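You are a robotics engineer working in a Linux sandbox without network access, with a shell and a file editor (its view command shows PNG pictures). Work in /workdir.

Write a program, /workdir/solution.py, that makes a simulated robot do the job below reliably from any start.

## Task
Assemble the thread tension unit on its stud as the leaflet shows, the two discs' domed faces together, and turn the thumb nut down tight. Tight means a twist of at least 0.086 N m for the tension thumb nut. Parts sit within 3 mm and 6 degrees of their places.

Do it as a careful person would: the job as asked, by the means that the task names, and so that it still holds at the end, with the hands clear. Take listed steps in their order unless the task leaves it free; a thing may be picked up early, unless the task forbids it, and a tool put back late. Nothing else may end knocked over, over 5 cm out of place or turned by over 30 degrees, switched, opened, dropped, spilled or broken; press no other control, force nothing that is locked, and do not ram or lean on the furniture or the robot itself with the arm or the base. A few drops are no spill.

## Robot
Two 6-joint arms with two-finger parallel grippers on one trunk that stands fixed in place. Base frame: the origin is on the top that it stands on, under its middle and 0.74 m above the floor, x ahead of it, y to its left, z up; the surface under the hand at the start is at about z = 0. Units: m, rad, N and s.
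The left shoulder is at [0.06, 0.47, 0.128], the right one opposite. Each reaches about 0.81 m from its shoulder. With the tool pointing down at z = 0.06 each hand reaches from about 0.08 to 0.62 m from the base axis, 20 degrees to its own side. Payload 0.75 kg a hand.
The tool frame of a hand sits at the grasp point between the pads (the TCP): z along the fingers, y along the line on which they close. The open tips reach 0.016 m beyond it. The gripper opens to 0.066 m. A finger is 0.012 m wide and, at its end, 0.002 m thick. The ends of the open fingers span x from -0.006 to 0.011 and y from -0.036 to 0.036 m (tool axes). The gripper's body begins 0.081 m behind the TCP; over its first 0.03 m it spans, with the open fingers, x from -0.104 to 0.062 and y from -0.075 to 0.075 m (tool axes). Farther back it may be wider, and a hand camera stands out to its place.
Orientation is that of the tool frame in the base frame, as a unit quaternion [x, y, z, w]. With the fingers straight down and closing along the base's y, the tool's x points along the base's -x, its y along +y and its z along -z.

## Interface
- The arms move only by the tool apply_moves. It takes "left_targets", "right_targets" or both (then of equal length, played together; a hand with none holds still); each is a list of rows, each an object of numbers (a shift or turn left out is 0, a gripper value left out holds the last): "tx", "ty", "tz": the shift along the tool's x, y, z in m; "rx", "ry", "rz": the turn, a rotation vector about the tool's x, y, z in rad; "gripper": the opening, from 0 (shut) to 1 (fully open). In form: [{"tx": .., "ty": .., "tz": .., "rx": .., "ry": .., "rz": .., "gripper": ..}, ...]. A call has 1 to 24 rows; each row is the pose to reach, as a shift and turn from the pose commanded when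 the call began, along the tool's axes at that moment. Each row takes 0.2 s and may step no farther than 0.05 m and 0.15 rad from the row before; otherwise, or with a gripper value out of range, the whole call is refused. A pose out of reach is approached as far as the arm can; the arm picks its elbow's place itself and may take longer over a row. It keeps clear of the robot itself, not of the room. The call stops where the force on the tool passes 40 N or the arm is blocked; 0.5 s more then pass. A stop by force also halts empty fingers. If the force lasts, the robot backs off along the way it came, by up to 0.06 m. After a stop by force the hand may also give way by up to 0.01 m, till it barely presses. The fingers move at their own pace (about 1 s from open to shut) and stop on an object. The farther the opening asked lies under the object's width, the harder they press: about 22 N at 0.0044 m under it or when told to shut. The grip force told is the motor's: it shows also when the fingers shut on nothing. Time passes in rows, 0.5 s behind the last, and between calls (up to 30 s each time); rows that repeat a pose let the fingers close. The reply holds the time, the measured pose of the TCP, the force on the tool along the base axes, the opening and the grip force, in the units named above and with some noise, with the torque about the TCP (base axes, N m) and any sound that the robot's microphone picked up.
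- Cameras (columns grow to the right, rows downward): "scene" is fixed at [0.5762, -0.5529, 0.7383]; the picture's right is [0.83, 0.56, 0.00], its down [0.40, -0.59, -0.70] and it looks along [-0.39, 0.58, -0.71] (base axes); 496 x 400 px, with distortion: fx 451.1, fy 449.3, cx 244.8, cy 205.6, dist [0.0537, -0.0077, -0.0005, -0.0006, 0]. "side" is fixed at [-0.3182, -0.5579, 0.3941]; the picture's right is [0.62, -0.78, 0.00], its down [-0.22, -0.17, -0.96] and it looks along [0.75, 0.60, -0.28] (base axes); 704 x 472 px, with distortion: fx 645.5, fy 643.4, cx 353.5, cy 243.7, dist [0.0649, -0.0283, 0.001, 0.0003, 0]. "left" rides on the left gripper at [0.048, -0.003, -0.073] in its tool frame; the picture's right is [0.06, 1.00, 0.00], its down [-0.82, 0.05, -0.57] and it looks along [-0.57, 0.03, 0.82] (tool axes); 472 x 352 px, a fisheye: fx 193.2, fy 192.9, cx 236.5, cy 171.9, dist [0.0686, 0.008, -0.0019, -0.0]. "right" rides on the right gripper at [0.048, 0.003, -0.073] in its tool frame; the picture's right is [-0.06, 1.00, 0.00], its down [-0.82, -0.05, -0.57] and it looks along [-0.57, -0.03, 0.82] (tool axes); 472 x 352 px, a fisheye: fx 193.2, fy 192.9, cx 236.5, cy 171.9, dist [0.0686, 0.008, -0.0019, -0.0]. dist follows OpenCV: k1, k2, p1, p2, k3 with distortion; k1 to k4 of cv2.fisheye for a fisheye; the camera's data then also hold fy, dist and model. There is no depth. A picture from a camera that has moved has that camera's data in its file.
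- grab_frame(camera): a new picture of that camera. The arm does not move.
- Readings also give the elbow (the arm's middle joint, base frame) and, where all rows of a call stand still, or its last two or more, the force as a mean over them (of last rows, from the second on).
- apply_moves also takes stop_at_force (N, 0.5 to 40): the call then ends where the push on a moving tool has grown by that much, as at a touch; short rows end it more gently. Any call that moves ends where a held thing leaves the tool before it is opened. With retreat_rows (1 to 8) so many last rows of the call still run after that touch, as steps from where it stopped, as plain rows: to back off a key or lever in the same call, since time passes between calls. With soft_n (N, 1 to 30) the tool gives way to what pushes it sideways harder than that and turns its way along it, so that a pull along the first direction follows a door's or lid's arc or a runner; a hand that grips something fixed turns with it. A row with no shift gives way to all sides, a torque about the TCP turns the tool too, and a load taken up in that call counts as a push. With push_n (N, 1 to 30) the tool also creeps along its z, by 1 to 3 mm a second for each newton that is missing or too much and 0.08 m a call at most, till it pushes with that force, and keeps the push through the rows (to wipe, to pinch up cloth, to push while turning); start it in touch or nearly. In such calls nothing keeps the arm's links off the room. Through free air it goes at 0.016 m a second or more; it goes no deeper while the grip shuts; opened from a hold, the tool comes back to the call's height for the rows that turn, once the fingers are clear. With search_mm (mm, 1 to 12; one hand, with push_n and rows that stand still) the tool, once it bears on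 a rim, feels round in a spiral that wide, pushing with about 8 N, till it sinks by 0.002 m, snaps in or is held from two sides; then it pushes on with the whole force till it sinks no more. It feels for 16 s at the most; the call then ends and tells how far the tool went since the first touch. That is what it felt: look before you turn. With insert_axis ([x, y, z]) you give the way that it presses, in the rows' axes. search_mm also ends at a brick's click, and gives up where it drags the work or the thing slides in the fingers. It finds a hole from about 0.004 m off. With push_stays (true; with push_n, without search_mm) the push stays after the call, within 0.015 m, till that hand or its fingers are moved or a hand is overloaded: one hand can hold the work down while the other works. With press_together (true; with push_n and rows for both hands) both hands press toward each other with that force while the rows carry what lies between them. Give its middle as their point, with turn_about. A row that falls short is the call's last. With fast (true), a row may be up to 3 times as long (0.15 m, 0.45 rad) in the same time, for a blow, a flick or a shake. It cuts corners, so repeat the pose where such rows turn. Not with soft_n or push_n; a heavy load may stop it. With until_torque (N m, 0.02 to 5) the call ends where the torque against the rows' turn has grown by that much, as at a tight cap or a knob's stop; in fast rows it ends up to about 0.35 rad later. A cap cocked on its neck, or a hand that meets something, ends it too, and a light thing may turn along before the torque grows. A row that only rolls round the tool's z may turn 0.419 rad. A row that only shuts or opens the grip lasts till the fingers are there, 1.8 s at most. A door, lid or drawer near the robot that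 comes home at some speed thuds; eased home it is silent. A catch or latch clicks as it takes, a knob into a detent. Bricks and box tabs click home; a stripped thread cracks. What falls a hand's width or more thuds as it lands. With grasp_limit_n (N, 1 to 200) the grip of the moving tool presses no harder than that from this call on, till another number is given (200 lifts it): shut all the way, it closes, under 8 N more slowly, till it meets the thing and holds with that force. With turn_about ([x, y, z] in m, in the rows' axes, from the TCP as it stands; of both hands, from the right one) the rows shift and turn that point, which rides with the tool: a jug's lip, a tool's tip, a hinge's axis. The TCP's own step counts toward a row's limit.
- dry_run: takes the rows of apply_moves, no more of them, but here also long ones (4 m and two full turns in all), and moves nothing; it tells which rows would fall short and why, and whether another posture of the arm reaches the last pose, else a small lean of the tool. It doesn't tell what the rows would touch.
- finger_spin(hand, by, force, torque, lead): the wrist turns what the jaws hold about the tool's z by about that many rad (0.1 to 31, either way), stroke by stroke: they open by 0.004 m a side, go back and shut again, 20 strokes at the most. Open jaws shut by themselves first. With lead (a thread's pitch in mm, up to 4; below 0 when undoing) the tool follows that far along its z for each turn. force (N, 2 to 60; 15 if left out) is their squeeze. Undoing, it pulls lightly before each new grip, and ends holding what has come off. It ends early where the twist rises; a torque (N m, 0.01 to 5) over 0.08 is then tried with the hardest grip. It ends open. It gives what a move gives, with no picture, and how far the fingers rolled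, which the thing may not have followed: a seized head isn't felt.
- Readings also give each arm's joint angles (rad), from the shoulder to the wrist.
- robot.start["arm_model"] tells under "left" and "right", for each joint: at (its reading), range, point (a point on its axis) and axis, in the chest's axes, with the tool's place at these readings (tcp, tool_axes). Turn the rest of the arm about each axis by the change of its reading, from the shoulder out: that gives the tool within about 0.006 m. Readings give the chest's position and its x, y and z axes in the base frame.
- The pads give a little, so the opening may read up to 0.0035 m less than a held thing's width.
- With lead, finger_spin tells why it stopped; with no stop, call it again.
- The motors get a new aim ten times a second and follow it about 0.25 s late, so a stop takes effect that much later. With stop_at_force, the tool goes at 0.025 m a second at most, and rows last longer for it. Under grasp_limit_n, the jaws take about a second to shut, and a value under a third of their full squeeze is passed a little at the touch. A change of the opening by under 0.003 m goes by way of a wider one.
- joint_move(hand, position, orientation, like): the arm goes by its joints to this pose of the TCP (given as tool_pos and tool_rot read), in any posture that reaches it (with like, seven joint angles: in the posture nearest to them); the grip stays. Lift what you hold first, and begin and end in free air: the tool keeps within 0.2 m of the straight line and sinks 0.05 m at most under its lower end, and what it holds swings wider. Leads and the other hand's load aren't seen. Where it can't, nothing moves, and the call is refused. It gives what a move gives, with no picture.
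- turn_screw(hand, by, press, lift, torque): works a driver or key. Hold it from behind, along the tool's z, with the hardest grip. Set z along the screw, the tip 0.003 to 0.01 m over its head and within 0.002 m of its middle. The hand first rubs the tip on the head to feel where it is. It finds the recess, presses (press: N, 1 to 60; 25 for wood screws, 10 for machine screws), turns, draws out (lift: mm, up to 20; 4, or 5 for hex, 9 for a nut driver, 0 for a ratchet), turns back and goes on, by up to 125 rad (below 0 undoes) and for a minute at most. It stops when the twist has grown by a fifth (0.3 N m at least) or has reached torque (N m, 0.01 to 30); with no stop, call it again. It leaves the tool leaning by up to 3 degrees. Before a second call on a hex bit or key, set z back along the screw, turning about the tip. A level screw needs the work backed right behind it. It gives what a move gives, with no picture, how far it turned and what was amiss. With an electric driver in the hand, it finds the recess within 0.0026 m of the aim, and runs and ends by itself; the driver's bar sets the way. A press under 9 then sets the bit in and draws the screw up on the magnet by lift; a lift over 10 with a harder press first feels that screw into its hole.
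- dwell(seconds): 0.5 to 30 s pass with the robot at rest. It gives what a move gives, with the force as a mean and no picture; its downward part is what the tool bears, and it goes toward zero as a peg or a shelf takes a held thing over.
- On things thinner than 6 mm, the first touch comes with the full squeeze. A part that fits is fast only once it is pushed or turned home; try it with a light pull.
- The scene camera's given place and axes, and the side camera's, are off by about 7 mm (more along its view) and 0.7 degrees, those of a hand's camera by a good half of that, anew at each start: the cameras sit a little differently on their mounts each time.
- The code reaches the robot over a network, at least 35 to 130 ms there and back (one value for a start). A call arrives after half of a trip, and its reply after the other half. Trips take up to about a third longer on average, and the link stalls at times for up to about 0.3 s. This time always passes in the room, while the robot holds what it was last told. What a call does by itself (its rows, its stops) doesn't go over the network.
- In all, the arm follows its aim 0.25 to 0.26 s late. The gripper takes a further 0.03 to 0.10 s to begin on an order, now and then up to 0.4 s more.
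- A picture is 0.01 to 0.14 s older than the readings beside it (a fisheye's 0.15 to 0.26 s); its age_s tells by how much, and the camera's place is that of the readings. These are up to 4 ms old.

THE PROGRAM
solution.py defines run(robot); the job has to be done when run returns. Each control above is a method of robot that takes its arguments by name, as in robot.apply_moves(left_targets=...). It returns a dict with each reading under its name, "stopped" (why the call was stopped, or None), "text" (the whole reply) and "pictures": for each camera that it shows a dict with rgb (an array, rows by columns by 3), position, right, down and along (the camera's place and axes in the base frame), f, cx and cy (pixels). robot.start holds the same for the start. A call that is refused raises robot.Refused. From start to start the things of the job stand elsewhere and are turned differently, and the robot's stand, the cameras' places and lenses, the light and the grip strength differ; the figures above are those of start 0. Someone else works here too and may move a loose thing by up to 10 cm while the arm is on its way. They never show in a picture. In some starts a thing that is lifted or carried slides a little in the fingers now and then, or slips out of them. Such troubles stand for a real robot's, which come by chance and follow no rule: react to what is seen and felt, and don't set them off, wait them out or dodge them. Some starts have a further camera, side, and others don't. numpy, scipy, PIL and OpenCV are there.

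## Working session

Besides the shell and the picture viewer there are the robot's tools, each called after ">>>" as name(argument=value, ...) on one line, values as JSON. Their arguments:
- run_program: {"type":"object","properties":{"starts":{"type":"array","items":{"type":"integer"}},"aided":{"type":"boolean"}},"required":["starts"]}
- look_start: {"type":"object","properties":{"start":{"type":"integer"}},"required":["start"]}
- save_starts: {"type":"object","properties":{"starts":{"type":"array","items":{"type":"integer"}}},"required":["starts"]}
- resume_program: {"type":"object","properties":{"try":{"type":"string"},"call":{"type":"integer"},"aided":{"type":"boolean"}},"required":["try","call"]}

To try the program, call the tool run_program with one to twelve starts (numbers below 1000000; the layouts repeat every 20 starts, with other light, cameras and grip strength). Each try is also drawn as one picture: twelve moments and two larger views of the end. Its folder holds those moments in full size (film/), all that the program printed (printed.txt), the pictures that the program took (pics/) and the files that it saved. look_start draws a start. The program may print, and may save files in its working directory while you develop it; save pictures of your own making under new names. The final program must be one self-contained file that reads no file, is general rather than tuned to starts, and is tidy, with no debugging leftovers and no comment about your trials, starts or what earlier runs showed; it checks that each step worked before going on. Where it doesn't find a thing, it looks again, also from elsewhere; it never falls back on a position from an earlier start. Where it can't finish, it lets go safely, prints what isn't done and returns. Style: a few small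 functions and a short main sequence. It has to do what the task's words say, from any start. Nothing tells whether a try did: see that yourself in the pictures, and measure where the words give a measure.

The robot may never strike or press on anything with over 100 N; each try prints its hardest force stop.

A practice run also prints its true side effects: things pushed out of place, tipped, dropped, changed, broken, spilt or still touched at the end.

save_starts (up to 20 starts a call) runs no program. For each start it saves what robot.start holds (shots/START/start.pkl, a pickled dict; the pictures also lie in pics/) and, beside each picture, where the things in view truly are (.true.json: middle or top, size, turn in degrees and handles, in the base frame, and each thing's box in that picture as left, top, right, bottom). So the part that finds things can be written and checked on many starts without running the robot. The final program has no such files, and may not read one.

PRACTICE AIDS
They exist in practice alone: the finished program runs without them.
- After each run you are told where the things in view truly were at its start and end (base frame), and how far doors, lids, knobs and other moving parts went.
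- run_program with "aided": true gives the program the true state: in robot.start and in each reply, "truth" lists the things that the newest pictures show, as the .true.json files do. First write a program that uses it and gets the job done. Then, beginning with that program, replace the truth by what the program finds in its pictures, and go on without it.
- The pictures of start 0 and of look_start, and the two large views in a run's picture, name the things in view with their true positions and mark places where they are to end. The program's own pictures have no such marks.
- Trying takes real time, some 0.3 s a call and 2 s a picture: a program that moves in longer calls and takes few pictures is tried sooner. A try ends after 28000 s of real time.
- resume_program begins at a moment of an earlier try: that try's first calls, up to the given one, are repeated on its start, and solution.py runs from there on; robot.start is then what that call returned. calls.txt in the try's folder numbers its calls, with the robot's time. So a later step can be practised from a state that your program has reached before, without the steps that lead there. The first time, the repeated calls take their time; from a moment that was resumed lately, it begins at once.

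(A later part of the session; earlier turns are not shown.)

```bash
cd /workdir; cat src/h_job.py; cat dev/e3.py dev/exp_head.py
```

```text
# ---------------------------------------------------------------- the job

FELT, PEG = 12.0, 9.0       # heights of the board and of a peg's shoulder on it
TRAVEL = 160.0              # a height of the tool at which the fingers and their load pass over the stud
PAD = np.array([3.4, 0, 16.0])      # the middle of the fingertips, in the tool's axes
DEPTH = 4.5                 # how far behind the tips a thing is best held


def grasp(grip, turn, lean=0.0, depth=DEPTH):
    """The tool in a thing's axes, as it holds it at grip."""
    return pose((grip[0], 0, grip[1])) @ spin(Z, turn) @ spin(Y, 180 + lean) @ pose(Z * depth - PAD)


def opening(grip):
    return grip[2] + 11


class Job:

    def __init__(self, robot):
        self.robot, self.arms = robot, [Arm(robot, name) for name in ("left", "right")]
        self.block, self.parts = Thing(BLOCK), [Thing(kind) for kind in PARTS]
        self.map = Map(self.arms, [self.block] + self.parts)
        self.board, self.spots, self.busy = None, [], None

    # ------------------------------------------------------------ moving about

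    def use(self, arm):
        """One arm at a time works over the board."""
        if self.busy not in (None, arm):
            self.park(self.busy)
        self.busy = arm

    def park(self, arm):
        arm.travel(arm.facing((250, 430 * arm.side, 230)), TRAVEL)

    def travel(self, arm, goal, grip=None):
        self.use(arm)
        arm.travel(goal, TRAVEL, grip)

    def ground(self, points):
        """The height of the surface under each of the points."""
        return FELT * (self.board.gap(np.c_[points[:, :2], np.ones(len(points))]) < 0) if self.board else FELT

    def headroom(self, T, width):
        points = apply(T, hand(width).points)
        return (points[:, 2] - self.ground(points)).min()

    def clearance(self, T, width, but=None):
        """About how far a hand at T is from all things but one, and from the spots where something was seen."""
        things = [thing for thing in self.map.things if thing.known and thing.holder not in self.arms]
        others = [(thing.kind.shape, thing.pose) for thing in things if thing is not but]
        others += [(SPOT, pose(spot.place * [1, 1, 0])) for spot in self.spots
                   if all(norm(spot.place - thing.middle) > 22 for thing in things)]
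        return min([hand(width).gap(shape, inv(T) @ place) for shape, place in others
                    if norm(place[:2, 3] - T[:2, 3]) < (250 if shape is BLOCK.shape else 110)], default=99)

    def free(self, arm, T, width, margin, but=None):
        return arm.reaches(T) and self.headroom(T, width) > margin and self.clearance(T, width, but) > margin

    # ------------------------------------------------------------ looking

    def look(self, arm):
        """Take a picture, and learn from the loose things near the camera that it shows where they are expected."""
        picture = Picture(self.robot.grab_frame(camera=arm.name)["pictures"][arm.name])
        self.map.follow(arm)
        picture.seen = {}
        for thing in self.map.things:
            if thing.known and not thing.holder:
                self.map.loosen(thing, sigmas(0.05, 0, 0, 0.05))
                if norm(thing.middle - arm.camera[:3, 3]) < (400 if thing is self.block else 200):
                    picture.seen[thing] = self.map.see(arm, picture, thing)
        picture.camera = arm.camera
        return picture

    def look_at(self, arm, point, distance, turn=0, lean=0):
        """Look from about that distance, turn and lean, as far as the reach and the things around allow."""
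        for back, more, out in itertools.product((0, 30, 60, 110, 170), (0, 45, -45, 90, -90), (0, 15, 30, 45)):
            T = arm.facing(point, 0, -out) @ spin(Z, turn + more) @ spin(Y, lean) @ pose((-20, 0, 73 - distance - back))
            if self.free(arm, T, OPEN, 12):
                self.travel(arm, T, None if self.held(arm) else OPEN)
                return self.look(arm)
        raise Trouble("no place to look from")

    def nearest(self, point):
        return min(self.arms, key=lambda arm: norm(arm.shoulder - point))

    def calibrate(self, arm):
        """Views of the block from several postures tell the errors of the arm's readings."""
        views = ((230, 0, 0), (200, 75, -12), (200, -75, -12), (190, 0, -35), (180, 0, 12))
        seen = [self.look_at(arm, self.block.middle - 20 * Z, *view).seen.get(self.block) for view in views]
        if sum(fit is not None for fit in seen) < 3:
            raise Trouble(f"the {arm.name} camera does not make out the block")

    def held(self, arm):
        return next((part for part in self.parts if part.holder is arm), None)

    def check_grip(self, arm, part):
        """Look how the part sits in the fingers: it may have slid, or swung about the line between the pads."""
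        picture, shape = self.look(arm), part.kind.shape
        if arm.width < 5:
            part.forget()
            raise Trouble(f"the {part.kind.name} is not in the fingers")
        self.map.loosen(part, sigmas(0.15, 0.15, 1.5, 1))
        view, screens = inv(picture.camera), self.map.screens(arm, part)
        pivot = view @ part.pose @ pose((part.grip[0], 0, part.grip[1]), part.pose[:3, :3].T @ arm.pose[:3, :3])
        swung = [pivot @ spin(Y, turn) @ inv(pivot) @ view @ part.pose for turn in range(-54, 55, 6)]
        same = picture.fit(shape, view @ part.pose, np.diag(sigmas(0.6, 0.4, 2, 2) ** 2), screens)
        other = best_fit(picture, shape, swung, sigmas(2, 2, 3, 3), screens)
        if other.score > same.score + 0.12 * abs(same.score) + 2:
            self.map.put(part, picture.camera @ other.pose, sigmas(1.5, 1.5, 3, 3), arm)
        self.map.see(arm, picture, part)
        return picture

    # ------------------------------------------------------------ picking up

    def grasps(self, part, grip, leans):
        """Tool poses around the part as it lies, with the fingertips clear of the surface."""
        for turn in (0, 180) if part.kind.keyed else range(0, 360, 15):
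            for lean in leans:
                T = part.pose @ grasp(grip, turn, lean)
                short = max(0.7 - self.headroom(T, opening(grip)), 0) / max(-T[2, 2], 0.1)
                if T[2, 2] < -0.6 and short < DEPTH + 0.5:
                    yield T @ pose(-Z * short), abs(lean) + 60 * (grip[0] > 0 and turn > 0)

    def plan_pick(self, part):
        """The arm, its pose and the grip: if possible such that it can fit the part without changing hands."""
        grips = part.kind.grips
        for grip, leans, direct in [(grips[0], range(-30, 31, 10), True)] + [(g, range(-180, 180, 15), False) for g in grips]:
            options = [(tilt(T @ spin(X, 180)) + cost * direct + 6 * abs(arm.inverse(T)[5]) + norm(part.middle - arm.shoulder) / 10,
                        arm, T) for T, cost in self.grasps(part, grip, leans) for arm in self.arms
                       if arm.reaches(T) and arm.reaches(raised(T, 30))]
            for _, arm, T in sorted(options, key=lambda option: option[0]):
                held = inv(T) @ part.pose
                if self.clearance(T, opening(grip), part) > 2 and self.clearance(T @ pose(-30 * Z), opening(grip), part) > 2:
                    if self.plan_fit(arm, part, held) is not None if direct else self.plan_handover(arm, part, held, grip):
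                        return arm, T, grip
        raise Trouble(f"no way to take hold of the {part.kind.name}")

    def pick(self, part):
        arm, T, grip = self.plan_pick(part)
        relative = inv(part.pose) @ T
        self.travel(arm, T @ pose(-30 * Z), opening(grip))
        self.close_on(arm, part, relative, grip)
        arm.go(raised(arm.pose, 25), step=6)
        self.check_grip(arm, part)

    def close_on(self, arm, part, relative, grip):
        """From nearby, put the fingers around the part, shut them and see that they hold it."""
        for back in (8, 0):
            self.map.loosen(part, sigmas(0.5, 0.1, 0.1, 1))
            if not self.map.see(arm, self.look(arm), part) and back:
                part.forget()
                raise Trouble(f"the {part.kind.name} is not where it was")
            arm.arrive(part.pose @ relative @ pose(-back * Z), 2.0 if back else 0.8)
        self.map.see(arm, self.look(arm), part)
        before = part.pose
        arm.grip(0)
        if abs(arm.width - grip[2] + 1) > 4:
            arm.grip(opening(grip))
            arm.go(arm.pose @ pose(-30 * Z), step=10)
            raise Trouble(f"the fingers did not get hold of the {part.kind.name}")
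        centred = pose(-arm.pose[:3, 1] * apply(inv(arm.pose) @ before, (grip[0], 0, grip[1]))[1]) @ before
        self.map.put(part, centred, sigmas(0.8, 0.4, 2, 2), arm)
        part.grip = grip

    def plan_handover(self, *args):
        return None

    # ------------------------------------------------------------ fitting

    def on_stud(self, height, turn=0.0):
        return self.block.pose @ pose(Z * height) @ spin(Z, turn)

    def release_height(self, part, held):
        """Where the part is let go: just over its seat, with the fingertips above what lies there."""
        tips = apply(inv(held), fingers(opening(part.kind.grips[0])).corners)[:, 2].min()
        return part.kind.seat + max(2.0 - tips, 2.0)

    def plan_fit(self, arm, part, held):
        """How to turn the part, held so in the tool's axes, for the hand to get from the stud's tip to the seat."""
        options, low = [], self.release_height(part, held)
        for turn in (0,) if part.kind.keyed else range(0, 360, 10):
            top, seat = (self.on_stud(height, turn) @ inv(held) for height in (STUD_TOP + 10, low))
            if arm.reaches(top) and arm.reaches(seat) and seat[2, 2] < -0.75:
                options.append((abs(arm.inverse(top)[5]) + 3 * abs(seat[:3, 1] @ self.block.pose[:3, 0]), turn, seat))
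        for _, turn, seat in sorted(options, key=lambda option: option[0]):
            if self.clearance(seat, opening(part.kind.grips[0]) - 4, part) > 0.5:
                return turn
        return None

    def sink(self, arm, part, goal):
        """Lower the part lightly onto the tip that it meets at goal, and wiggle it if it stays there."""
        held, lift = inv(arm.pose) @ part.pose, np.eye(6)[1]
        for _ in range(6):
            step = (arm.steer(held, goal) - arm.joints) * (1 - lift)
            if norm(step * [0, 0, 0, 200, 200, 25]) < 0.3:
                break
            arm.play([arm.joints + step] * 2)
        drop = (arm.steer(held, goal @ pose(-4.5 * Z)) - arm.joints) * lift
        arm.play([arm.joints + drop * share for share in (0.2, 0.4, 0.6, 0.8, 1, 1)])
        for radius in (1.4, 2.0, 2.4):
            if offset(goal, part.pose)[2] < -3:
                break
            arm.wiggle(radius, 0.6)

    def thread(self, arm, part, level, depth):
        """Get the part over the tip at level, and see it go down to depth under it."""
        for shift in ((0, 0), (0, 0), (0.7, 0), (-0.7, 0), (0, 0.6), (0, -0.6), (1.3, 0), (-1.3, 0)):
            held = inv(arm.pose) @ part.pose
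            turn = self.plan_fit(arm, part, held)
            if turn is None:
                raise Trouble(f"the {part.kind.name} has swung too far in the fingers")
            arm.arrive(self.on_stud(level + 5, turn) @ inv(held), 1.5)
            self.map.loosen(self.block, sigmas(0.3, 0, 0, 0.2))
            self.check_grip(arm, part)
            if offset(self.on_stud(level, turn), part.pose)[2] < 1:
                continue
            aim = pose(arm.pose[:3, :2] @ shift)
            self.sink(arm, part, aim @ self.on_stud(level, turn))
            self.check_grip(arm, part)
            miss = offset(self.on_stud(level, turn), part.pose)
            if miss[2] < -depth and tilt(inv(self.block.pose) @ part.pose) < 15:
                return turn
            arm.go(raised(arm.pose, 10), step=5)
        raise Trouble(f"the {part.kind.name} does not go on")

    def fit(self, arm, part):
        kind, held = part.kind, inv(arm.pose) @ part.pose
        self.travel(arm, arm.aloft(self.on_stud(STUD_TOP + 35, self.plan_fit(arm, part, held)) @ inv(held), 0))
        self.map.loosen(self.block, sigmas(0.5, 0, 0, 0.5))
        if not self.check_grip(arm, part).seen[self.block]:
            raise Trouble("the block is not where it was")
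        turn = self.thread(arm, part, STUD_TOP, 2.5)
        if kind is NUT:
            return
        if kind.keyed:
            level = PIN_TOP - (6.5 if kind is CHECK_SPRING else 0)
            arm.go(self.on_stud(level + 12) @ inv(part.pose) @ arm.pose, step=4)
            self.check_grip(arm, part)
            self.thread(arm, part, level, 4 if kind is CHECK_SPRING else 2.5)
        held = inv(arm.pose) @ part.pose
        arm.go(self.on_stud(self.release_height(part, held), turn) @ inv(held), step=3)
        self.let_go(arm, part, turn)

    def let_go(self, arm, part, turn):
        arm.grip(opening(part.grip) - 4)
        self.map.put(part, self.on_stud(part.kind.seat, turn), sigmas(0.5, 1.5, 2, 2), self.block)
        self.map.loosen(self.block, sigmas(0.7, 0, 0, 0.7))
        arm.go(arm.aloft(pose(self.block.pose[:3, 2] * (STUD_TOP + 10 - part.kind.seat)) @ arm.pose, 0), step=12)

# instrumentation
JOB=None; TRUTH={}
def wrap(cls,name,after):
    f=getattr(cls,name)
    def g(self,*a,**k):
        r=f(self,*a,**k); after(self,r,*a); return r
    setattr(cls,name,g)
class Spy:
    def __init__(s,robot): s.r=robot; s.start=robot.start; s.Refused=robot.Refused
    def __getattr__(s,n): return getattr(s.r,n)
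    def grab_frame(s,**k):
        s.last=s.r.grab_frame(**k)
        for t in s.last.get('truth') or []:
            if truekind(t): TRUTH[truekind(t)]=t
        return s.last
def tr(k):
    t=TRUTH.get(k); return '' if not t else f"T{(np.array(t['centre'])*1000).round().astype(int).tolist()} y{t['yaw']:.0f} t{t['tilt']}"
def caller():
    import sys; f=sys._getframe(3); o=[]
    while f and len(o)<3:
        if f.f_code.co_name not in('g','<listcomp>'): o.append(f.f_code.co_name)
        f=f.f_back
    return '<'.join(o)
wrap(Job,'look',lambda J,p,A:record(J,A,J.robot.last,caller(),{t.kind.name:f and round(float(f.share),2) for t,f in p.seen.items()}))
def after_check(J,p,A,part):
    LOG[-1]['things'][part.kind.name]=(part.pose,A.name); LOG[-1]['cam']=A.camera; LOG[-1]['tool']=A.pose; LOG[-1]['tag']=part.kind.name[:8]+' '+caller()
    h=inv(A.pose)@part.pose; e=offset(J.block.pose,part.pose); s=J.map.slots[part]
    print(f'   {caller().split("<")[0]:7s} held {h[:3,3].round(1)} swing {np.degrees(np.arctan2(h[0,2],-h[2,2])):.0f} rel {e[:3].round(1)} tilt {tilt(inv(J.block.pose)@part.pose):.0f}',tr(part.kind))
wrap(Job,'check_grip',after_check)
wrap(Arm,'wiggle',lambda A,r,*a:print('      wiggle',a[0],A.force[2]))
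def run(robot):
    robot=Spy(robot); J=Job(robot); B=J.block
    for t in robot.start['truth']:
        if truekind(t): TRUTH[truekind(t)]=t
    def stub(th): J.map.put(th,truepose(TRUTH[th.kind]),sigmas(1,.3,.1,1))
    try:
        for A in J.arms: J.map.see_fingers(A,Picture(robot.start['pictures'][A.name])); J.park(A)
        stub(B)
        for A in J.arms: J.calibrate(A); print(errs(A))
        for A in J.arms[::-1]:
            for x,y,yaw in ((150,200,0),(290,200,0),(410,200,0),(300,90,-90),(300,290,-90)):
                J.travel(A,pose((x,y*A.side,190))@spin(Z,yaw*A.side)@spin(Y,180),OPEN); J.look(A); LOG[-1]['tag']='survey'
        for th in J.parts:
            print('==',th.kind.name,round(time.process_time()))
            for i in range(3):
                try:
                    if not th.holder:
                        stub(th); A=J.nearest(th.middle); J.look_at(A,th.middle,125,0,-15); LOG[-1]['tag']='id '+th.kind.name; J.look_at(A,th.middle,125,80,-25); LOG[-1]['tag']='id '+th.kind.name
                        J.pick(th)
                    A=th.holder; J.fit(A,th); break
                except Trouble as e: print('TROUBLE',e); J.busy.go(J.busy.aloft(J.busy.pose,TRAVEL),step=10)
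            else: return
            if th.kind is not NUT: J.look(A); LOG[-1]['tag']='seated '+th.kind.name; print('   seated',tr(th.kind),tr(BLOCK))
        pickle.dump((J.map.cov,[m.error for m in J.map.slots],[(t.rest) for t in J.map.things],A.name,A.aim,[a.mount for a in J.arms]),open('state.pkl','wb'))
    finally: dump()

import pickle,time
np.set_printoptions(precision=2, suppress=True, linewidth=170)
NAMES={'tension stud block':BLOCK,'spring barrel':BARREL,'check spring':CHECK_SPRING,'thread guard':GUARD,'release washer':RELEASE_WASHER,'stop washer':STOP_WASHER,'beehive spring':BEEHIVE,'numbered dial':DIAL,'tension thumb nut':NUT}
def truekind(t):
    if t['name']=='tension disc': return UPPER_DISC if t['tilt']>90 else LOWER_DISC
    return NAMES.get(t['name'])
def truepose(t):
    n=t['name']; T=pose(np.array(t['centre'])*1000)@spin(Z,t['yaw'])
    if t['tilt']>170 and n!='tension disc': T=T@spin(X,180)
    off={'check spring':-9.5,'thread guard':-7.5}.get(n,0)
    return T@pose((off,0,-t['size'][2]*500))
def errs(A): return np.r_[np.degrees(A.error[:6]),A.error[6:9],np.degrees(A.error[9:12])]
LOG=[]
def dump():
    pickle.dump(LOG,open('log.pkl','wb'))
def record(job,arm,reply,tag,shares=None):
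    LOG.append(dict(tag=tag,arm=arm.name,pic=reply['pictures'][arm.name],reading=arm.reading.copy(),w=arm.width,truth=reply.get('truth'),error=arm.error.copy(),cam=arm.camera,tool=arm.pose,shares=shares,
      things={t.kind.name:(t.pose,getattr(t.holder,'name',None) or (t.holder and 'block')) for t in job.map.things if t.rest is not None}))
def d6(d): return np.r_[d[:3],np.degrees(d[3:])]
```

```bash
cd /workdir; cat dev/lib.py dev/v4.py dev/last.sh dev/ba2.py dev/kinds.tpl; ls runs runs/015; ls runs/015/* | head -60; cat tab.py
```

```text
import glob,pickle,time,json,sys
for f in sorted(glob.glob('/workdir/src/[a-y]*.py')): exec(compile(open(f).read(),f,'exec'))
np.set_printoptions(precision=2, suppress=True, linewidth=170)
def draw(pic,items,c=None,h=44,z=4,gam=.7,txt='',r=14):
    "items: (shape,T,screens)"
    tr=[]
    for it in items:
        P,Tn=pic.edges(*it)
        if len(P): uv,n=pic.trace(it[1],P,Tn); tr.append((uv,*pic.seek(uv,n,1.5)))
    if c is None: c=pic.project(items[0][1][:3,3]+items[0][1][:3,:3]@items[0][0].corners.mean(0))
    M=np.array([[1/z,0,c[0]-h],[0,1/z,c[1]-h]])
    im=cv2.warpAffine(((pic.rgb[...,::-1]/255)**gam*255).astype(np.uint8),M,(int(2*h*z),int(2*h*z)),flags=cv2.INTER_CUBIC|cv2.WARP_INVERSE_MAP)
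    for uv,d,w in tr:
        for u,dd,ww in zip(uv,d,w):
            cv2.circle(im,tuple(int(round(a*16)) for a in (u-c+h)*z),r,(0,255,255) if abs(dd)<.6 and ww>.3 else (0,0,255),-1,cv2.LINE_AA,4)
    if txt: cv2.putText(im,txt,(3,13),0,.45,(0,0,0),3); cv2.putText(im,txt,(3,13),0,.45,(255,255,255),1)
    return im
def sheet(ims,n,fn='/workdir/v/a.png'):
    ims=list(ims)
    while len(ims)%n: ims.append(np.zeros_like(ims[0]))
    cv2.imwrite(fn,np.vstack([np.hstack(ims[i:i+n]) for i in range(0,len(ims),n)]))
class FakeRobot:
    def __init__(s,start): s.start=start
def shot(n): return pickle.load(open(f'/workdir/shots/{n}/start.pkl','rb'))
NAMES={'tension stud block':BLOCK,'spring barrel':BARREL,'check spring':CHECK_SPRING,'thread guard':GUARD,'release washer':RELEASE_WASHER,'stop washer':STOP_WASHER,'beehive spring':BEEHIVE,'numbered dial':DIAL,'tension thumb nut':NUT}
def truekind(t):
    if t['name']=='tension disc': return UPPER_DISC if t['tilt']>90 else LOWER_DISC
    return NAMES.get(t['name'])
def truepose(t):
    n=t['name']; T=pose(np.array(t['centre'])*1000)@spin(Z,t['yaw'])
    if t['tilt']>170 and n!='tension disc': T=T@spin(X,180)
    off={'check spring':-9.5,'thread guard':-7.5}.get(n,0)
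    return T@pose((off,0,-t['size'][2]*500))
def errs(A): return np.r_[np.degrees(A.error[:6]),A.error[6:9],np.degrees(A.error[9:12])]
exec(open('/workdir/dev/lib.py').read())
KN={k.name:k for k in [BLOCK]+PARTS}
def shot_of(l,h=70,z=2.5,c=None,only=None,over=True):
    pic=Picture(l['pic']); V=inv(l['cam']); w=round(l['w']); fs=[(fingers(w),V@l['tool']),(palm(w),V@l['tool'])]
    items=[(KN[n].shape,V@T,fs+[(KN[m].shape,V@U) for m,(U,hh) in l['things'].items() if m!=n and (hh or m=='block')]) for n,(T,hd) in l['things'].items() if (only is None or n in only) and norm((V@T)[:3,3])<300]
    if c is None: c=pic.project(apply(V@l['tool'],[8,0,18]))
    return draw(pic,items if over else [],c=np.array(c,float),h=h,z=z,txt=l['tag'],r=11)
if __name__=='__main__':
    log=pickle.load(open(sys.argv[1]+'/log.pkl','rb')); import re
    sel=[l for l in log if re.search(sys.argv[2],l['tag'])]; h=float(sys.argv[3]) if len(sys.argv)>3 else 60
    sheet([shot_of(l,h,190/h,over=len(sys.argv)<5) for l in sel[-15:]],min(5,len(sel)))
#!/bin/bash
ls -d /workdir/runs/* | tail -${1:-1}
"batch fit of arm errors, poses and dimensions.  usage: ba2.py log.pkl... ; logs need pic, arm, w, truth, optional cam (initial camera pose)"
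exec(open('/workdir/dev/lib.py').read())
import re
from scipy.spatial import cKDTree
TPL=open('/workdir/dev/kinds.tpl').read(); D=json.load(open('/workdir/dev/dims.json')); names=list(D)
STM=[s for s in re.split(r'\n(?=\S)',TPL) if s]
def text(D,f='%.5f'): return re.sub(r'«(\w+)»',lambda m:f%D[m.group(1)],TPL)
def build(D,only=None):
    g=dict(globals()); out={}
    for k,s in enumerate(STM):
        if k==0 or only is None or f'«{only}»' in s or (k==1 and f'«{only}»' in STM[0]):
            exec(re.sub(r'«(\w+)»',lambda m:'%.6f'%D[m.group(1)],s),g)
            if k: kk=g[s.split(' ')[0]]; out[kk.name]=kk.shape
    return out
allpts=lambda sh:np.vstack([s.points for s in sh.solids])
def run(sets,its=(4,3,2,2,1.5,1.5,1.5,1.5)):
    "sets: list of dict(arms, obs=[(arm,reading,width,pic,[(key)])], objs={key:(kindname,T0,sig,holder)})"
    N=0; ix={}
    def slot(k,n):
        nonlocal N; ix[k]=np.arange(N,N+n); N+=n
    for n in names: slot(n,1)
    for si,S in enumerate(sets):
        for a in S['arms']: slot((si,a),12)
        for k in S['objs']: slot((si,k),6)
        for j in range(len(S['obs'])): slot((si,j),6)
    x=np.zeros(N); sig=np.ones(N); mean=np.zeros(N)
    for n in names: x[ix[n]]=mean[ix[n]]=D[n]; sig[ix[n]]=.5
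    for si,S in enumerate(sets):
        for a,A in S['arms'].items(): sig[ix[si,a]]=ARM_DOUBT; x[ix[si,a]]=A.error[:12]
        for k,o in S['objs'].items(): sig[ix[si,k]]=o[2]
        for j,ob in enumerate(S['obs']): sig[ix[si,j]]=PLAY; x[ix[si,j]]=ob.get('play',0)
    for it,L in enumerate(its):
        Dc={n:x[ix[n][0]] for n in names}; SH=build(Dc); DP={k:[] for k in SH}; TREE={k:cKDTree(allpts(s)) for k,s in SH.items()}
        if it>0:
          for n in names:
            for k,s in build({**Dc,n:Dc[n]+2e-3},n).items():
                P0=allpts(SH[k]); P1=allpts(s); d,j=cKDTree(P1).query(P0); DP[k].append((ix[n][0],(P1[j]-P0)*(d<.02)[:,None]/2e-3))
        H=np.diag(1/sig**2); b=(mean-x)/sig**2; st={}
        for si,S in enumerate(sets):
            for j,ob in enumerate(S['obs']):
                A=S['arms'][ob['arm']]; pic=ob['pic']; A.reading=ob['reading']; A.width=ob['w']; ia=np.r_[ix[si,ob['arm']],ix[si,j]]
                cams=[]
                for e in np.r_[np.zeros((1,18)),np.eye(18)*1e-5]: A.error=x[ia]+e; cams.append((inv(A.camera),inv(A.camera)@A.pose))
                A.error=x[ia]; w=round(A.width)
                place=lambda k,c,e=0:c[1 if S['objs'][k][3] else 0]@nudged(S['objs'][k][1],x[ix[si,k]]+e)
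                scr={k:(SH[S['objs'][k][0]],place(k,cams[0])) for k in ob['keys'] if S['objs'][k][3] or S['objs'][k][0]=='block' or k in ob.get('screens',())}
                for k in ['fingers']+list(ob['keys']):
                    if k=='fingers':
                        if not ob.get('fingers'): continue
                        sh=fingers(round(A.width,1)); C=cams[0][1]; screens=[(palm(w),C)]; Cs=[c[1] for c in cams[1:]]; idx=list(ia); kn=k
                    else:
                        kn=S['objs'][k][0]; sh=SH[kn]; C=place(k,cams[0])
                        if norm(C[:3,3])>260 or C[2,3]<20: continue
                        screens=[(fingers(w),cams[0][1]),(palm(w),cams[0][1])]+[v for kk,v in scr.items() if kk!=k]
                        Cs=[place(k,c) for c in cams[1:]]+[place(k,cams[0],e) for e in np.eye(6)*1e-5]; idx=list(ia)+list(ix[si,k])
                    P,Tn=pic.edges(sh,C,screens)
                    if len(P)<10: continue
                    uv,n=pic.trace(C,P,Tn); d,c=pic.seek(uv,n,L); f=lambda C,P:((pic.project(apply(C,P))-uv)*n).sum(1)
                    J=[f(c_,P)/1e-5 for c_ in Cs]
                    if k!='fingers':
                        jj=TREE[kn].query(P)[1]
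                        for i_,dp in DP[kn]: J.append(f(C,P+1e-4*dp[jj])/1e-4); idx.append(i_)
                    J=np.array(J).T; s=.22*L; wt=c/(1+(d/s)**2)/s**2/4*min(1,(110/norm(C[:3,3]))**2)
                    H[np.ix_(idx,idx)]+=J.T*wt@J; b[idx]+=J.T*wt@d; st.setdefault(kn,[]).append(np.mean(c*(abs(d)<.6)))
        x+=np.linalg.solve(H,b)*(1.5 if it>1 else 1)
        print(it,' '.join(f'{k[:7]} {np.mean(v):.2f}' for k,v in st.items()),flush=True)
    sd=np.sqrt(np.diag(np.linalg.inv(H)))
    print(' '.join(f'{n}={x[ix[n][0]]:.2f}' + ('?' if sd[ix[n][0]]>.25 else '') for n in names))
    for si,S in enumerate(sets):
        for a,A in S['arms'].items(): A.error=np.r_[x[ix[si,a]],np.zeros(6)]; print(a,errs(A))
        print('play rms',np.degrees(np.std([x[ix[si,j]] for j in range(len(S['obs']))],0)))
    return x,ix
def save(x,ix):
    Dn={n:round(float(x[ix[n][0]]),2) for n in names}; json.dump(Dn,open('/workdir/dev/dims.json','w'))
    s=open('/workdir/src/d_kinds.py').read(); a=s.index('PIN, PIN_TOP'); b=s.index('PARTS = [')
    open('/workdir/src/d_kinds.py','w').write(s[:a]+text(Dn,'%.1f')+s[b:])
def set005():
    log=pickle.load(open('/workdir/runs/005_start0/log.pkl','rb')); st=shot(0); arms={a:Arm(FakeRobot(st),a) for a in ('left','right')}
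    arms['left'].error[:12]=np.r_[np.radians([1.09,-.1,.04,-2.61,.32,-1.72]),-.68,1.69,3.78,np.radians([.04,-.06,.33])]
    arms['right'].error[:12]=np.r_[np.radians([0.092,-0.703+.22,0.953-.31,-0.028,-0.994,-1.238]),-0.215,1.46,-6.145,np.radians([0.114,0.353,0.191])]
    objs={truekind(t).name:(truekind(t).name,truepose(t),sigmas(.3,.02 if t['foot_top_z'][0]<.015 else .25,.03,.3),None) for l in log for t in l['truth'] if truekind(t)}
    for k,o in objs.items(): o[1][2,3]=12 if o[1][2,3]<15 else 21
    return dict(arms=arms,objs=objs,obs=[dict(arm=l['arm'],reading=arms[l['arm']].inverse(camera_pose(l['pic'])@inv(arms[l['arm']].mount)),w=66,pic=Picture(l['pic']),keys=list(objs),fingers=i%4==0) for i,l in enumerate(log)])
if __name__=='__main__':
    S=set005(); x,ix=run([S],(5,4,3,3,2,2,2,1.5,1.5,1.5,1.5,1.5)); save(x,ix)
    for k in S['objs']: print(k,x[ix[0,k]]*[1,1,1,57,57,57])
PIN, PIN_TOP, STUD_TOP = «pinx», «pinh», «sh»
BLOCK = Kind("block", box((-«bx», «bx»), (-«by», «by»), (0, «bh»), 5),
             Solid([p for z in («bh», «ph») for p in (*ring(«pr», z), *ring(«pr2», z, «px»))], 5),
             turned((«sr», «ph»), («sr», STUD_TOP)), turned((«pinr», «ph»), («pinr», PIN_TOP), x=PIN))
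BARREL = Kind("spring barrel", turned((«bar_r», 0), («bar_r», «bar_h»)), turned((«bar_n», «bar_h»), («bar_n», «bar_H»)),
              hole(«bar_b», «bar_H»), hole(«bar_b», 0, -1), seat=31, grips=[(0, 5.5, 25)])
CHECK_SPRING = Kind("check spring", turned((«cs_r», 0), («cs_r», «cs_h»)), hole(«cs_i», «cs_h»),
                    turned((«cs_e», «cs_z» - 0.4), («cs_e», «cs_z»), x=«cs_x»), hole(«cs_ei», «cs_z», x=«cs_x»),
                    box((6.5, 18.6), (-0.7, 0.7), («cs_z» - 0.4, «cs_z»)), seat=41, grips=[(0, 5.5, 15)])
GUARD = Kind("thread guard", turned((«g_r», 0), («g_r», «g_t»)), box((10, 29), (-«g_w», «g_w»), (0, «g_t»)),
             box((«g_x0», «g_x»), (-«g_w», «g_w»), (0, «g_h»)), hole(«g_b», «g_t»), hole(«g_pb», «g_t», x=«g_px»), seat=49.5, grips=[(28.7, 6, 12), (0, 1, 30)])
LOWER_DISC = Kind("lower disc", turned((«d_r», 0), («d_r», «d_t»), (11, «d_m»), (5, «d_h»)), hole(«d_b», «d_h»), seat=51, grips=[(0, 0.8, 30)])
UPPER_DISC = Kind("upper disc", turned((5, 0), (11, 1), («u_r», «u_h» - 0.5), («u_r», «u_h»)), hole(«u_b», «u_h»), seat=55, grips=[(0, 3, 30)])
RELEASE_WASHER = Kind("release washer", turned((«rw_r», «rw_0»), («rw_r», «rw_h»)), hole(«rw_b», «rw_h»), seat=59, grips=[(0, 2, 21)])
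BEEHIVE = Kind("beehive spring", turned((«bh_r», «bh_0»), («bh_r1», «bh_h»)), hole(«bh_b», «bh_h»), seat=63, grips=[(0, 1.5, 20)])
STOP_WASHER = Kind("stop washer", turned((«sw_r», «sw_0»), («sw_r», «sw_h»)), hole(«sw_b», «sw_h»), seat=77, grips=[(0, 2, 18)])
DIAL = Kind("numbered dial", turned((«di_r», 0), («di_r1», «di_h»)), hole(«di_b», «di_h»), hole(«di_b», 0, -1), seat=81, grips=[(0, 2, 34)])
NUT = Kind("thumb nut", turned((«n_r», «n_0»), («n_r», «n_h»)), hole(«n_b», «n_h»), hole(«n_b», «n_0», -1), seat=93, grips=[(0, 7, 24)])
runs:
002_start6
003_start0
004_start5
005_start0
006_start0
007_start0
008_start0
008_start9
009_start0
010_start2
011_start2
012_start2
013_start2
014_start2
015_start2
import json,glob,pickle,sys
for s in map(int,sys.argv[1:]):
    d={}
    for f in glob.glob(f'shots/{s}/pics/*.true.json'):
        for t in json.load(open(f))['things']:
            d[t['name']]=t
    st=pickle.load(open(f'shots/{s}/start.pkl','rb'))
    o=f'{s:2d} {len(st["pictures"])}'
    for n in ['tension stud block','spring barrel','thread guard','beehive spring','tension thumb nut','numbered dial']:
        t=d.get(n)
        if not t: o+=' | none'; continue
        c=t['centre']; o+=f' |{n.split()[-1][:3]} {c[0]*1000:.0f},{c[1]*1000:.0f},{c[2]*1000:.0f} y{t["yaw"]:.0f}'+(f' T{t["tilt"]}' if t['tilt'] else '')
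    print(o)ls: cannot access 'runs/015': No such file or directory
ls: cannot access 'runs/015/*': No such file or directory
```

View /workdir/start0/pics/000_scene.png

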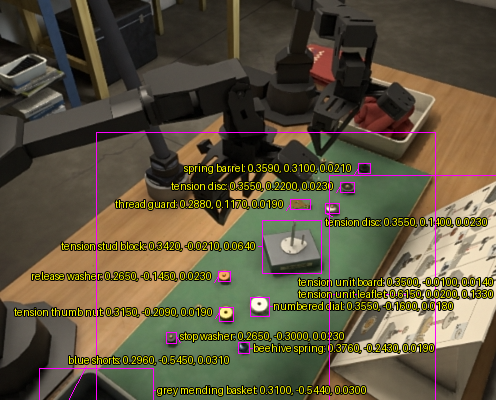

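```bash
cd /workdir; ls runs/015_start2 | head; ls runs/015_start2/pics | wc -l; cat runs/015_start2/printed.txt | head -150; tail -20 runs/015_start2/calls.txt | cut -c1-250
```

```text
calls.txt
film
film.png
log.pkl
pics
printed.txt
solution.py
242
[-0.36  0.43 -0.63  3.11  2.08  2.54 -2.7  -1.93  3.33 -0.01  0.09  0.04]
[ 0.28  0.62 -0.36 -2.8   2.07  1.28 -0.79 -1.37  7.19 -0.09  0.09 -0.08]
== spring barrel 9
   pick    held [ 2.8  0.  15.7] swing 0 rel [-103.9  175.1   18.8] tilt 0 T[420, 148, 39] y-115 t0
   fit     held [ 2.8  0.1 15.7] swing -0 rel [ -0.4   0.6 138.8] tilt 0 T[269, 15, 159] y-149 t0
   thread  held [ 2.8  0.1 15.8] swing -1 rel [ -0.3   0.6 107.4] tilt 1 T[269, 15, 128] y-149 t0
   thread  held [ 2.8  0.1 15.8] swing -1 rel [ 0.1  0.2 99.4] tilt 1 T[268, 14, 120] y-149 t1
   seated T[268, 15, 52] y-149 t0 T[268, 15, 64] y-79 t0
== check spring 13
   pick    held [ 3.2 -0.3 16.8] swing -1 rel [-188.4   34.1   32.5] tilt 1 T[274, 206, 48] y0 t0
   fit     held [ 2.7  0.6 19.7] swing 8 rel [  0.9   0.8 136.4] tilt 10 T[271, 6, 156] y-79 t2
   thread  held [ 2.5  0.8 18.2] swing 1 rel [  0.8   0.  111.4] tilt 6 T[270, 5, 129] y-78 t8
   thread  held [ 2.4  0.8 18.1] swing 1 rel [ 0.1  0.4 99.7] tilt 8 T[270, 6, 117] y-80 t9
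   fit     held [ 2.4  0.8 18.1] swing 0 rel [-1.3  0.4 59. ] tilt 1 T[269, 8, 77] y-80 t1
   thread  held [ 4.1 -0.1 16.7] swing 2 rel [-2.2 -0.9 56.4] tilt 2 T[269, 7, 73] y-80 t1
      wiggle 1.4 1.7
   thread  held [ 4.1 -0.2 16.7] swing 2 rel [-0.7 -0.3 46.1] tilt 3 T[270, 6, 63] y-79 t1
   seated T[270, 6, 57] y-78 t0 T[268, 15, 64] y-79 t0
== thread guard 20
   pick    held [32.3  0.4 16.6] swing 1 rel [-341.2   42.1   27.5] tilt 1 T[238, 355, 44] y-164 t0
   fit     held [32.3  0.4 16.4] swing 1 rel [  0.7  -0.5 139.8] tilt 0 T[269, 7, 158] y-79 t2
   thread  held [32.3  0.4 16.3] swing 0 rel [ -0.1   0.5 105.4] tilt 1 T[270, 7, 124] y-79 t2
   thread  held [32.3  0.4 16.3] swing 0 rel [-0.1  0.5 99.7] tilt 2 T[270, 7, 118] y-79 t2
   fit     held [33.1  0.2 12.1] swing -5 rel [-1.1  0.1 69.8] tilt 6 T[270, 8, 85] y-79 t5
   thread  held [33.2  0.1 12. ] swing -5 rel [-0.1 -0.1 60. ] tilt 0 T[270, 7, 76] y-79 t1
   thread  held [33.2  0.1 12.1] swing -5 rel [-1.   0.1 54.1] tilt 1 T[270, 8, 71] y-80 t1
   seated T[270, 8, 68] y-80 t0 T[268, 15, 64] y-79 t0
== lower disc 27
   pick    held [ 2.9  0.2 11.7] swing 0 rel [-109.3  109.3   30.6] tilt 0 T[355, 141, 44] y-90 t1
   fit     held [ 2.9  0.2 11.7] swing -0 rel [ -1.2   0.5 139.7] tilt 0 T[268, 16, 153] y-119 t0
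   thread  held [ 2.8  0.1 11.7] swing -1 rel [ -0.3   0.4 108.3] tilt 1 T[269, 15, 121] y-119 t0
      wiggle 1.4 -1.1
   thread  held [ 2.8  0.1 11.7] swing -0 rel [-0.7 -0.7 98.1] tilt 1 T[267, 16, 111] y-120 t1
   seated T[268, 15, 65] y-119 t0 T[268, 15, 64] y-79 t0
== upper disc 30
   pick    held [ 3.7  0.2 13.6] swing 1 rel [-185.9  125.9   32. ] tilt 0 T[355, 221, 45] y-89 t180
   fit     held [ 3.7  0.2 13.6] swing 0 rel [ -2.    0.9 140.1] tilt 1 T[269, 17, 154] y-118 t179
   thread  held [ 3.7  0.2 13.6] swing 0 rel [ -0.2  -0.1 109.5] tilt 0 T[268, 15, 123] y-119 t180
   thread  held [ 3.8  0.3 13.6] swing 1 rel [-0.8 -0.1 97.8] tilt 1 T[268, 15, 112] y-119 t179
   seated T[268, 15, 69] y-119 t180 T[268, 15, 64] y-79 t0
== release washer 35
   pick    held [ 4.4  0.  11.5] swing 2 rel [158.9 -35.8  33.1] tilt 2 T[265, -145, 47] y-90 t0
   fit     held [ 4.4  0.  11.5] swing 2 rel [ -0.7   0.1 139.2] tilt 0 T[267, 18, 152] y-49 t2
   thread  held [ 4.4  0.  11.5] swing 2 rel [ -0.5  -0.1 107. ] tilt 0 T[267, 18, 119] y-49 t2
      wiggle 1.4 7.9
      wiggle 2.0 5.6
   thread  held [ 4.4  0.1 11.6] swing 1 rel [  1.6   0.4 100.1] tilt 2 T[268, 16, 113] y-48 t6
   seated T[268, 15, 125] y-39 t0 T[268, 15, 64] y-79 t0
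== beehive spring 40
   pick    held [ 2.8  0.4 15.6] swing 23 rel [149.7  62.   21.8] tilt 23 T[356, -118, 40] y-92 t1
   fit     held [ 3.2  0.2 16.6] swing 2 rel [ -2.2  -1.2 138.1] tilt 21 T[266, 17, 155] y153 t23
   thread  held [ 3.2  0.2 16.8] swing 2 rel [  0.6   1.4 108.8] tilt 0 T[269, 16, 128] y-39 t3
      wiggle 1.4 -0.4
   thread  held [ 3.2  0.2 16.9] swing 2 rel [ 0.7  0.5 98. ] tilt 2 T[269, 16, 117] y-39 t4
   seated T[269, 16, 82] y-39 t0 T[268, 15, 64] y-79 t0
== stop washer 45
   pick    held [ 3.8  0.  12.6] swing 1 rel [309.5 -63.   32.7] tilt 0 T[266, -299, 47] y-90 t0
   fit     held [ 2.8  0.1 13.7] swing 19 rel [ -0.4   0.8 137.9] tilt 18 T[269, 17, 153] y-39 t1
   thread  held [ 2.9  0.1 13.8] swing 19 rel [ -1.   -0.2 106.2] tilt 1 T[268, 17, 121] y178 t18
   thread  held [ 2.9  0.1 13.8] swing 19 rel [ 0.4  0.4 98.1] tilt 2 T[268, 16, 113] y178 t17
   seated T[268, 15, 91] y179 t0 T[268, 15, 64] y-79 t0
== numbered dial 50
   pick    held [ 3.3  0.1 16.8] swing 0 rel [189.2  49.1  21.9] tilt 1 T[353, -159, 41] y-90 t1
   fit     held [ 3.9 -0.2 17.4] swing -3 rel [  0.5   0.3 138.2] tilt 9 T[269, 17, 156] y-37 t11
   thread  held [ 3.9 -0.1 17.1] swing -3 rel [  0.8   0.2 105.9] tilt 1 T[268, 16, 123] y-36 t3
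      wiggle 1.4 1.4
   thread  held [ 4.  -0.1 16.9] swing -3 rel [ 1.4  0.3 96.9] tilt 2 T[268, 16, 114] y-36 t3
   seated T[268, 16, 99] y-36 t0 T[268, 15, 64] y-79 t0
== thumb nut 55
Traceback (most recent call last):
  File "solution.py", line 980, in run
    stub(th); A=J.nearest(th.middle); J.look_at(A,th.middle,125,0,-15); LOG[-1]['tag']='id '+th.kind.name; J.look_at(A,th.middle,125,80,-25); LOG[-1]['tag']='id '+th.kind.name
                                                                                                           ~~~~~~~~~^^^^^^^^^^^^^^^^^^^^^^^^
  File "solution.py", line 742, in look_at
    self.travel(arm, T, None if self.held(arm) else OPEN)
    ~~~~~~~~~~~^^^^^^^^^^^^^^^^^^^^^^^^^^^^^^^^^^^^^^^^^^
  File "solution.py", line 700, in travel
    arm.travel(goal, TRAVEL, grip)
    ~~~~~~~~~~^^^^^^^^^^^^^^^^^^^^
  File "solution.py", line 236, in travel
    self.go(self.aloft(self.pose, height), self.aloft(goal, height), goal, grip=grip)
    ~~~~~~~^^^^^^^^^^^^^^^^^^^^^^^^^^^^^^^^^^^^^^^^^^^^^^^^^^^^^^^^^^^^^^^^^^^^^^^^^^
  File "solution.py", line 216, in go
    self.play(path, grip)
    ~~~~~~~~~^^^^^^^^^^^^
  File "solution.py", line 172, in play
    reply = self.send([offset(self.aim, T) for T in aims[first:first + 24]], grip, **options)
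  File "solution.py", line 180, in send
    reply = self.note(self.robot.apply_moves(**{self.name + "_targets": rows}, **options))
                      ~~~~~~~~~~~~~~~~~~~~~~^^^^^^^^^^^^^^^^^^^^^^^^^^^^^^^^^^^^^^^^^^^^^
Refused: row 1 steps farther than a row can; nothing moved
351 604.5 s apply_moves
352 605.6 s apply_moves
353 606.6 s apply_moves
354 607.6 s apply_moves
355 607.6 s grab_frame
356 609.4 s apply_moves
357 610.4 s apply_moves
358 611.4 s apply_moves
359 612.3 s apply_moves
360 613.3 s apply_moves
361 614.3 s apply_moves
362 616.1 s apply_moves
363 618.9 s apply_moves
364 618.9 s grab_frame
365 621.3 s apply_moves
366 622.5 s apply_moves
367 623.9 s apply_moves
368 623.9 s grab_frame
369 627.9 s apply_moves
370 628.0 s grab_frame
```

```bash
cd /workdir; python3 - <<'E'
import pickle
log=pickle.load(open('runs/015_start2/log.pkl','rb'))
for i,l in enumerate(log):
    if 70<i<100:
        t=[t for t in l['truth'] if t['name']=='release washer']
        print(i,l['tag'],l['arm'],round(l['w'],1),l['tool'][:3,3].round(1),t and (t[0]['centre'],t[0]['tilt']))
E
python3 dev/v4.py runs/015_start2 'release|seated' 50 x
```

```text
71 upper di pick<run<<module> left 28.9 [356.7 218.8  57.3] ([0.265, -0.145, 0.023], 0)
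72 upper di fit<run<<module> left 28.9 [267.2  13.6 165.5] ([0.265, -0.145, 0.023], 0)
73 upper di thread<fit<run left 28.9 [266.6  11.6 134.9] ([0.265, -0.145, 0.023], 0)
74 upper di thread<fit<run left 28.9 [266.6  11.9 123.2] ([0.265, -0.145, 0.023], 0)
75 seated upper disc left 37.0 [266.   12.7 137.7] ([0.265, -0.145, 0.023], 0)
76 id release washer right 65.9 [ 268.8 -138.6   78.6] ([0.265, -0.145, 0.023], 0)
77 id release washer right 65.9 [ 259.2 -143.8   78.2] ([0.265, -0.145, 0.023], 0)
78 close_on<pick<run right 32.0 [ 264.  -142.2   63.8] ([0.265, -0.145, 0.023], 0)
79 close_on<pick<run right 32.0 [ 264.4 -143.2   41.7] ([0.265, -0.145, 0.023], 0)
80 close_on<pick<run right 32.0 [ 263.8 -143.2   33.5] ([0.265, -0.145, 0.023], 0)
81 release  pick<run<<module> right 20.4 [ 263.6 -143.5   57. ] ([0.265, -0.145, 0.047], 0)
82 release  fit<run<<module> right 20.4 [265.3  21.2 162.6] ([0.267, 0.018, 0.152], 2)
83 release  thread<fit<run right 20.4 [265.3  20.8 130.4] ([0.267, 0.018, 0.119], 2)
84 release  thread<fit<run right 20.4 [266.1  19.1 123.5] ([0.268, 0.016, 0.113], 6)
85 seated release washer right 29.3 [266.2  19.5 137.9] ([0.268, 0.015, 0.125], 0)
86 id beehive spring right 66.2 [ 361.8 -113.    74.6] ([0.268, 0.015, 0.073], 0)
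87 id beehive spring right 66.2 [ 353.2 -116.5   74.1] ([0.268, 0.015, 0.073], 0)
88 close_on<pick<run right 30.9 [ 358.1 -116.1   60.3] ([0.268, 0.015, 0.073], 0)
89 close_on<pick<run right 30.9 [ 357.8 -116.9   37.3] ([0.268, 0.015, 0.073], 0)
90 close_on<pick<run right 30.9 [ 357.2 -117.3   29.1] ([0.268, 0.015, 0.073], 0)
91 beehive  pick<run<<module> right 19.7 [ 357.1 -118.    49.9] ([0.268, 0.015, 0.073], 0)
92 beehive  fit<run<<module> right 19.7 [266.9   8.1 164.2] ([0.268, 0.015, 0.073], 0)
93 beehive  thread<fit<run right 19.7 [267.3  19.  137.6] ([0.268, 0.015, 0.073], 0)
94 beehive  thread<fit<run right 19.7 [266.7  19.1 126.8] ([0.268, 0.015, 0.073], 0)
95 seated beehive spring right 27.6 [266.7  19.2 141.7] ([0.268, 0.015, 0.073], 0)
96 id stop washer right 65.6 [ 271.3 -295.6   78.7] ([0.268, 0.015, 0.073], 0)
97 id stop washer right 65.6 [ 261.3 -298.3   78.7] ([0.268, 0.015, 0.073], 0)
98 close_on<pick<run right 28.9 [ 265.3 -297.8   63.8] ([0.268, 0.015, 0.073], 0)
99 close_on<pick<run right 28.9 [ 265.7 -298.    42.4] ([0.268, 0.015, 0.073], 0)
```

View /workdir/v/a.png

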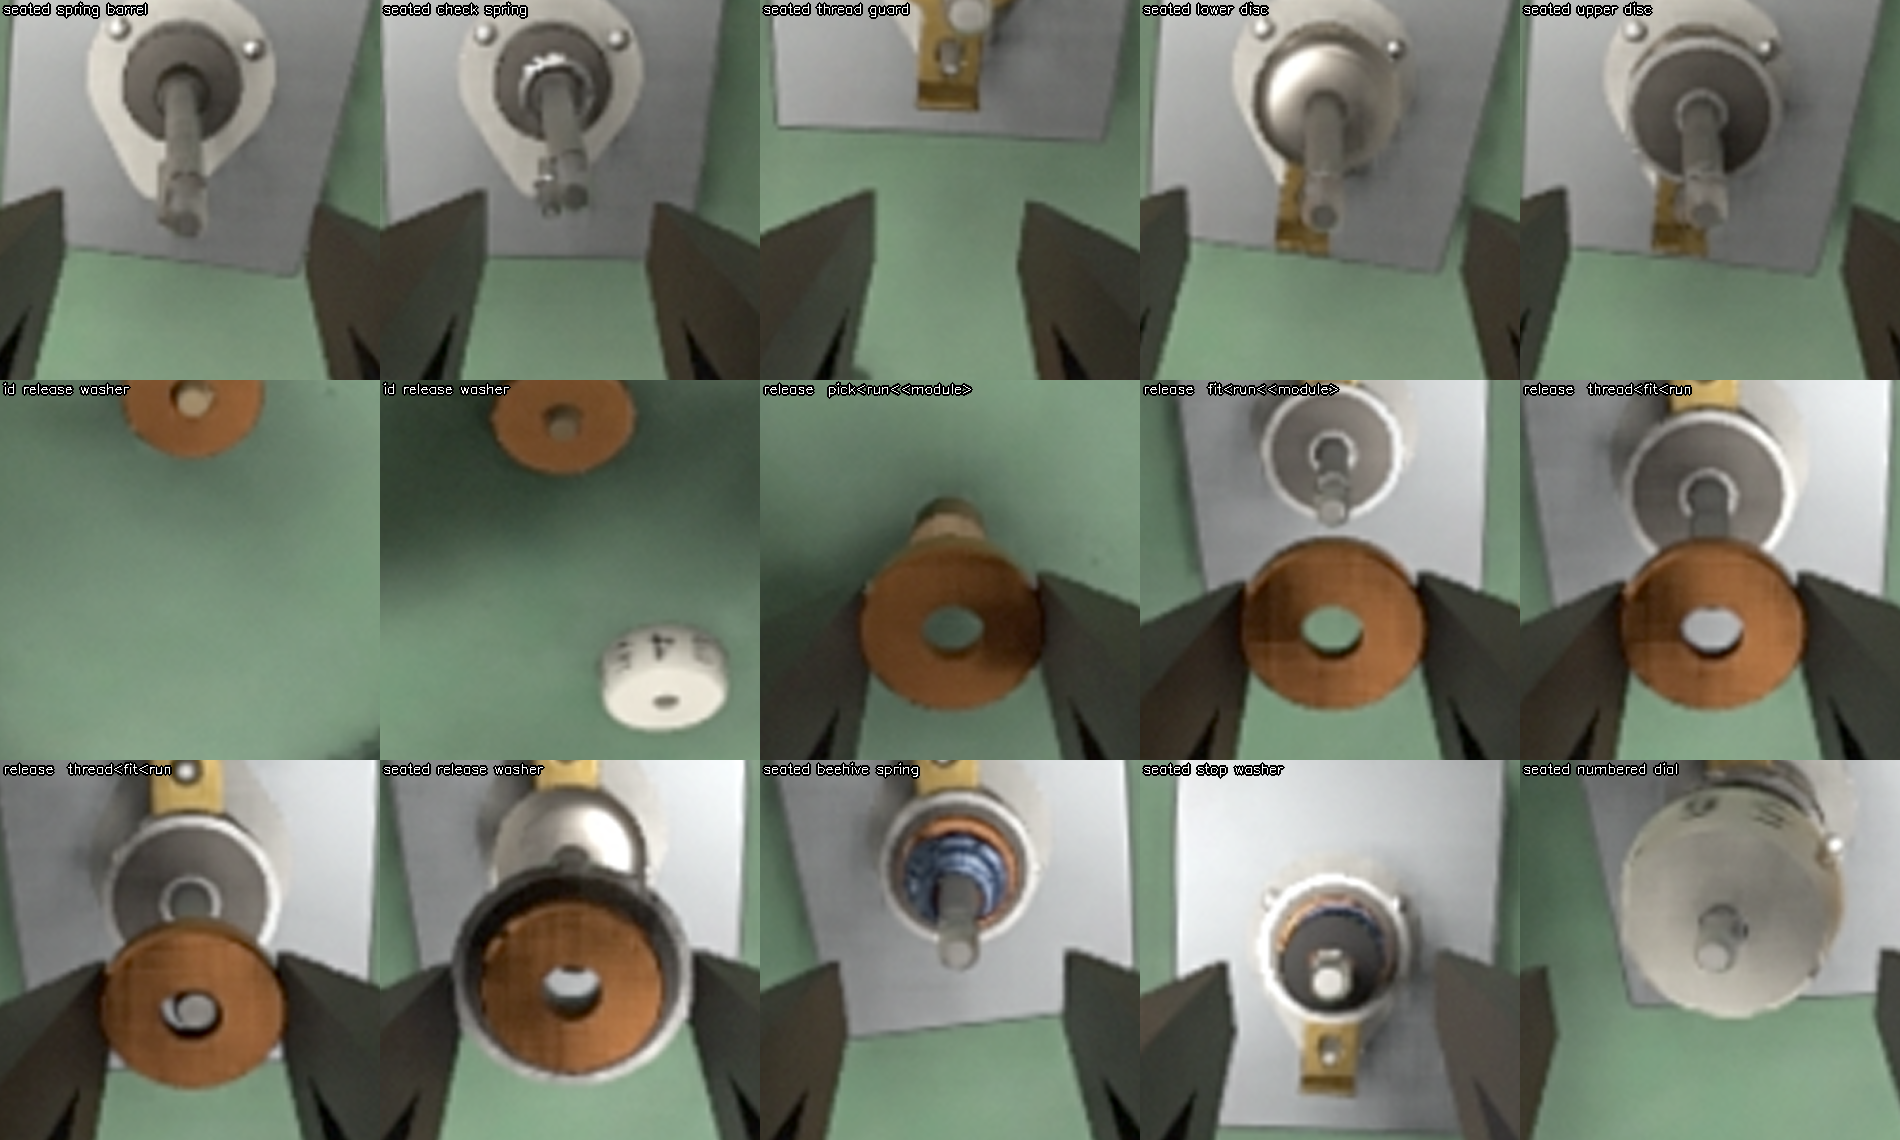

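```bash
cd /workdir; python3 dev/v4.py runs/015_start2 '^(beehive|stop was|numbered) ' 32; cp v/a.png v/b.png; python3 dev/v4.py runs/015_start2 '^(beehive|stop was|numbered) ' 32 x; python3 -c "
import cv2,numpy as np
a=cv2.imread('v/a.png');b=cv2.imread('v/b.png');cv2.imwrite('v/a.png',np.vstack([b[:760],a[:760]])[:,:])"
```

```text
(no output)
```

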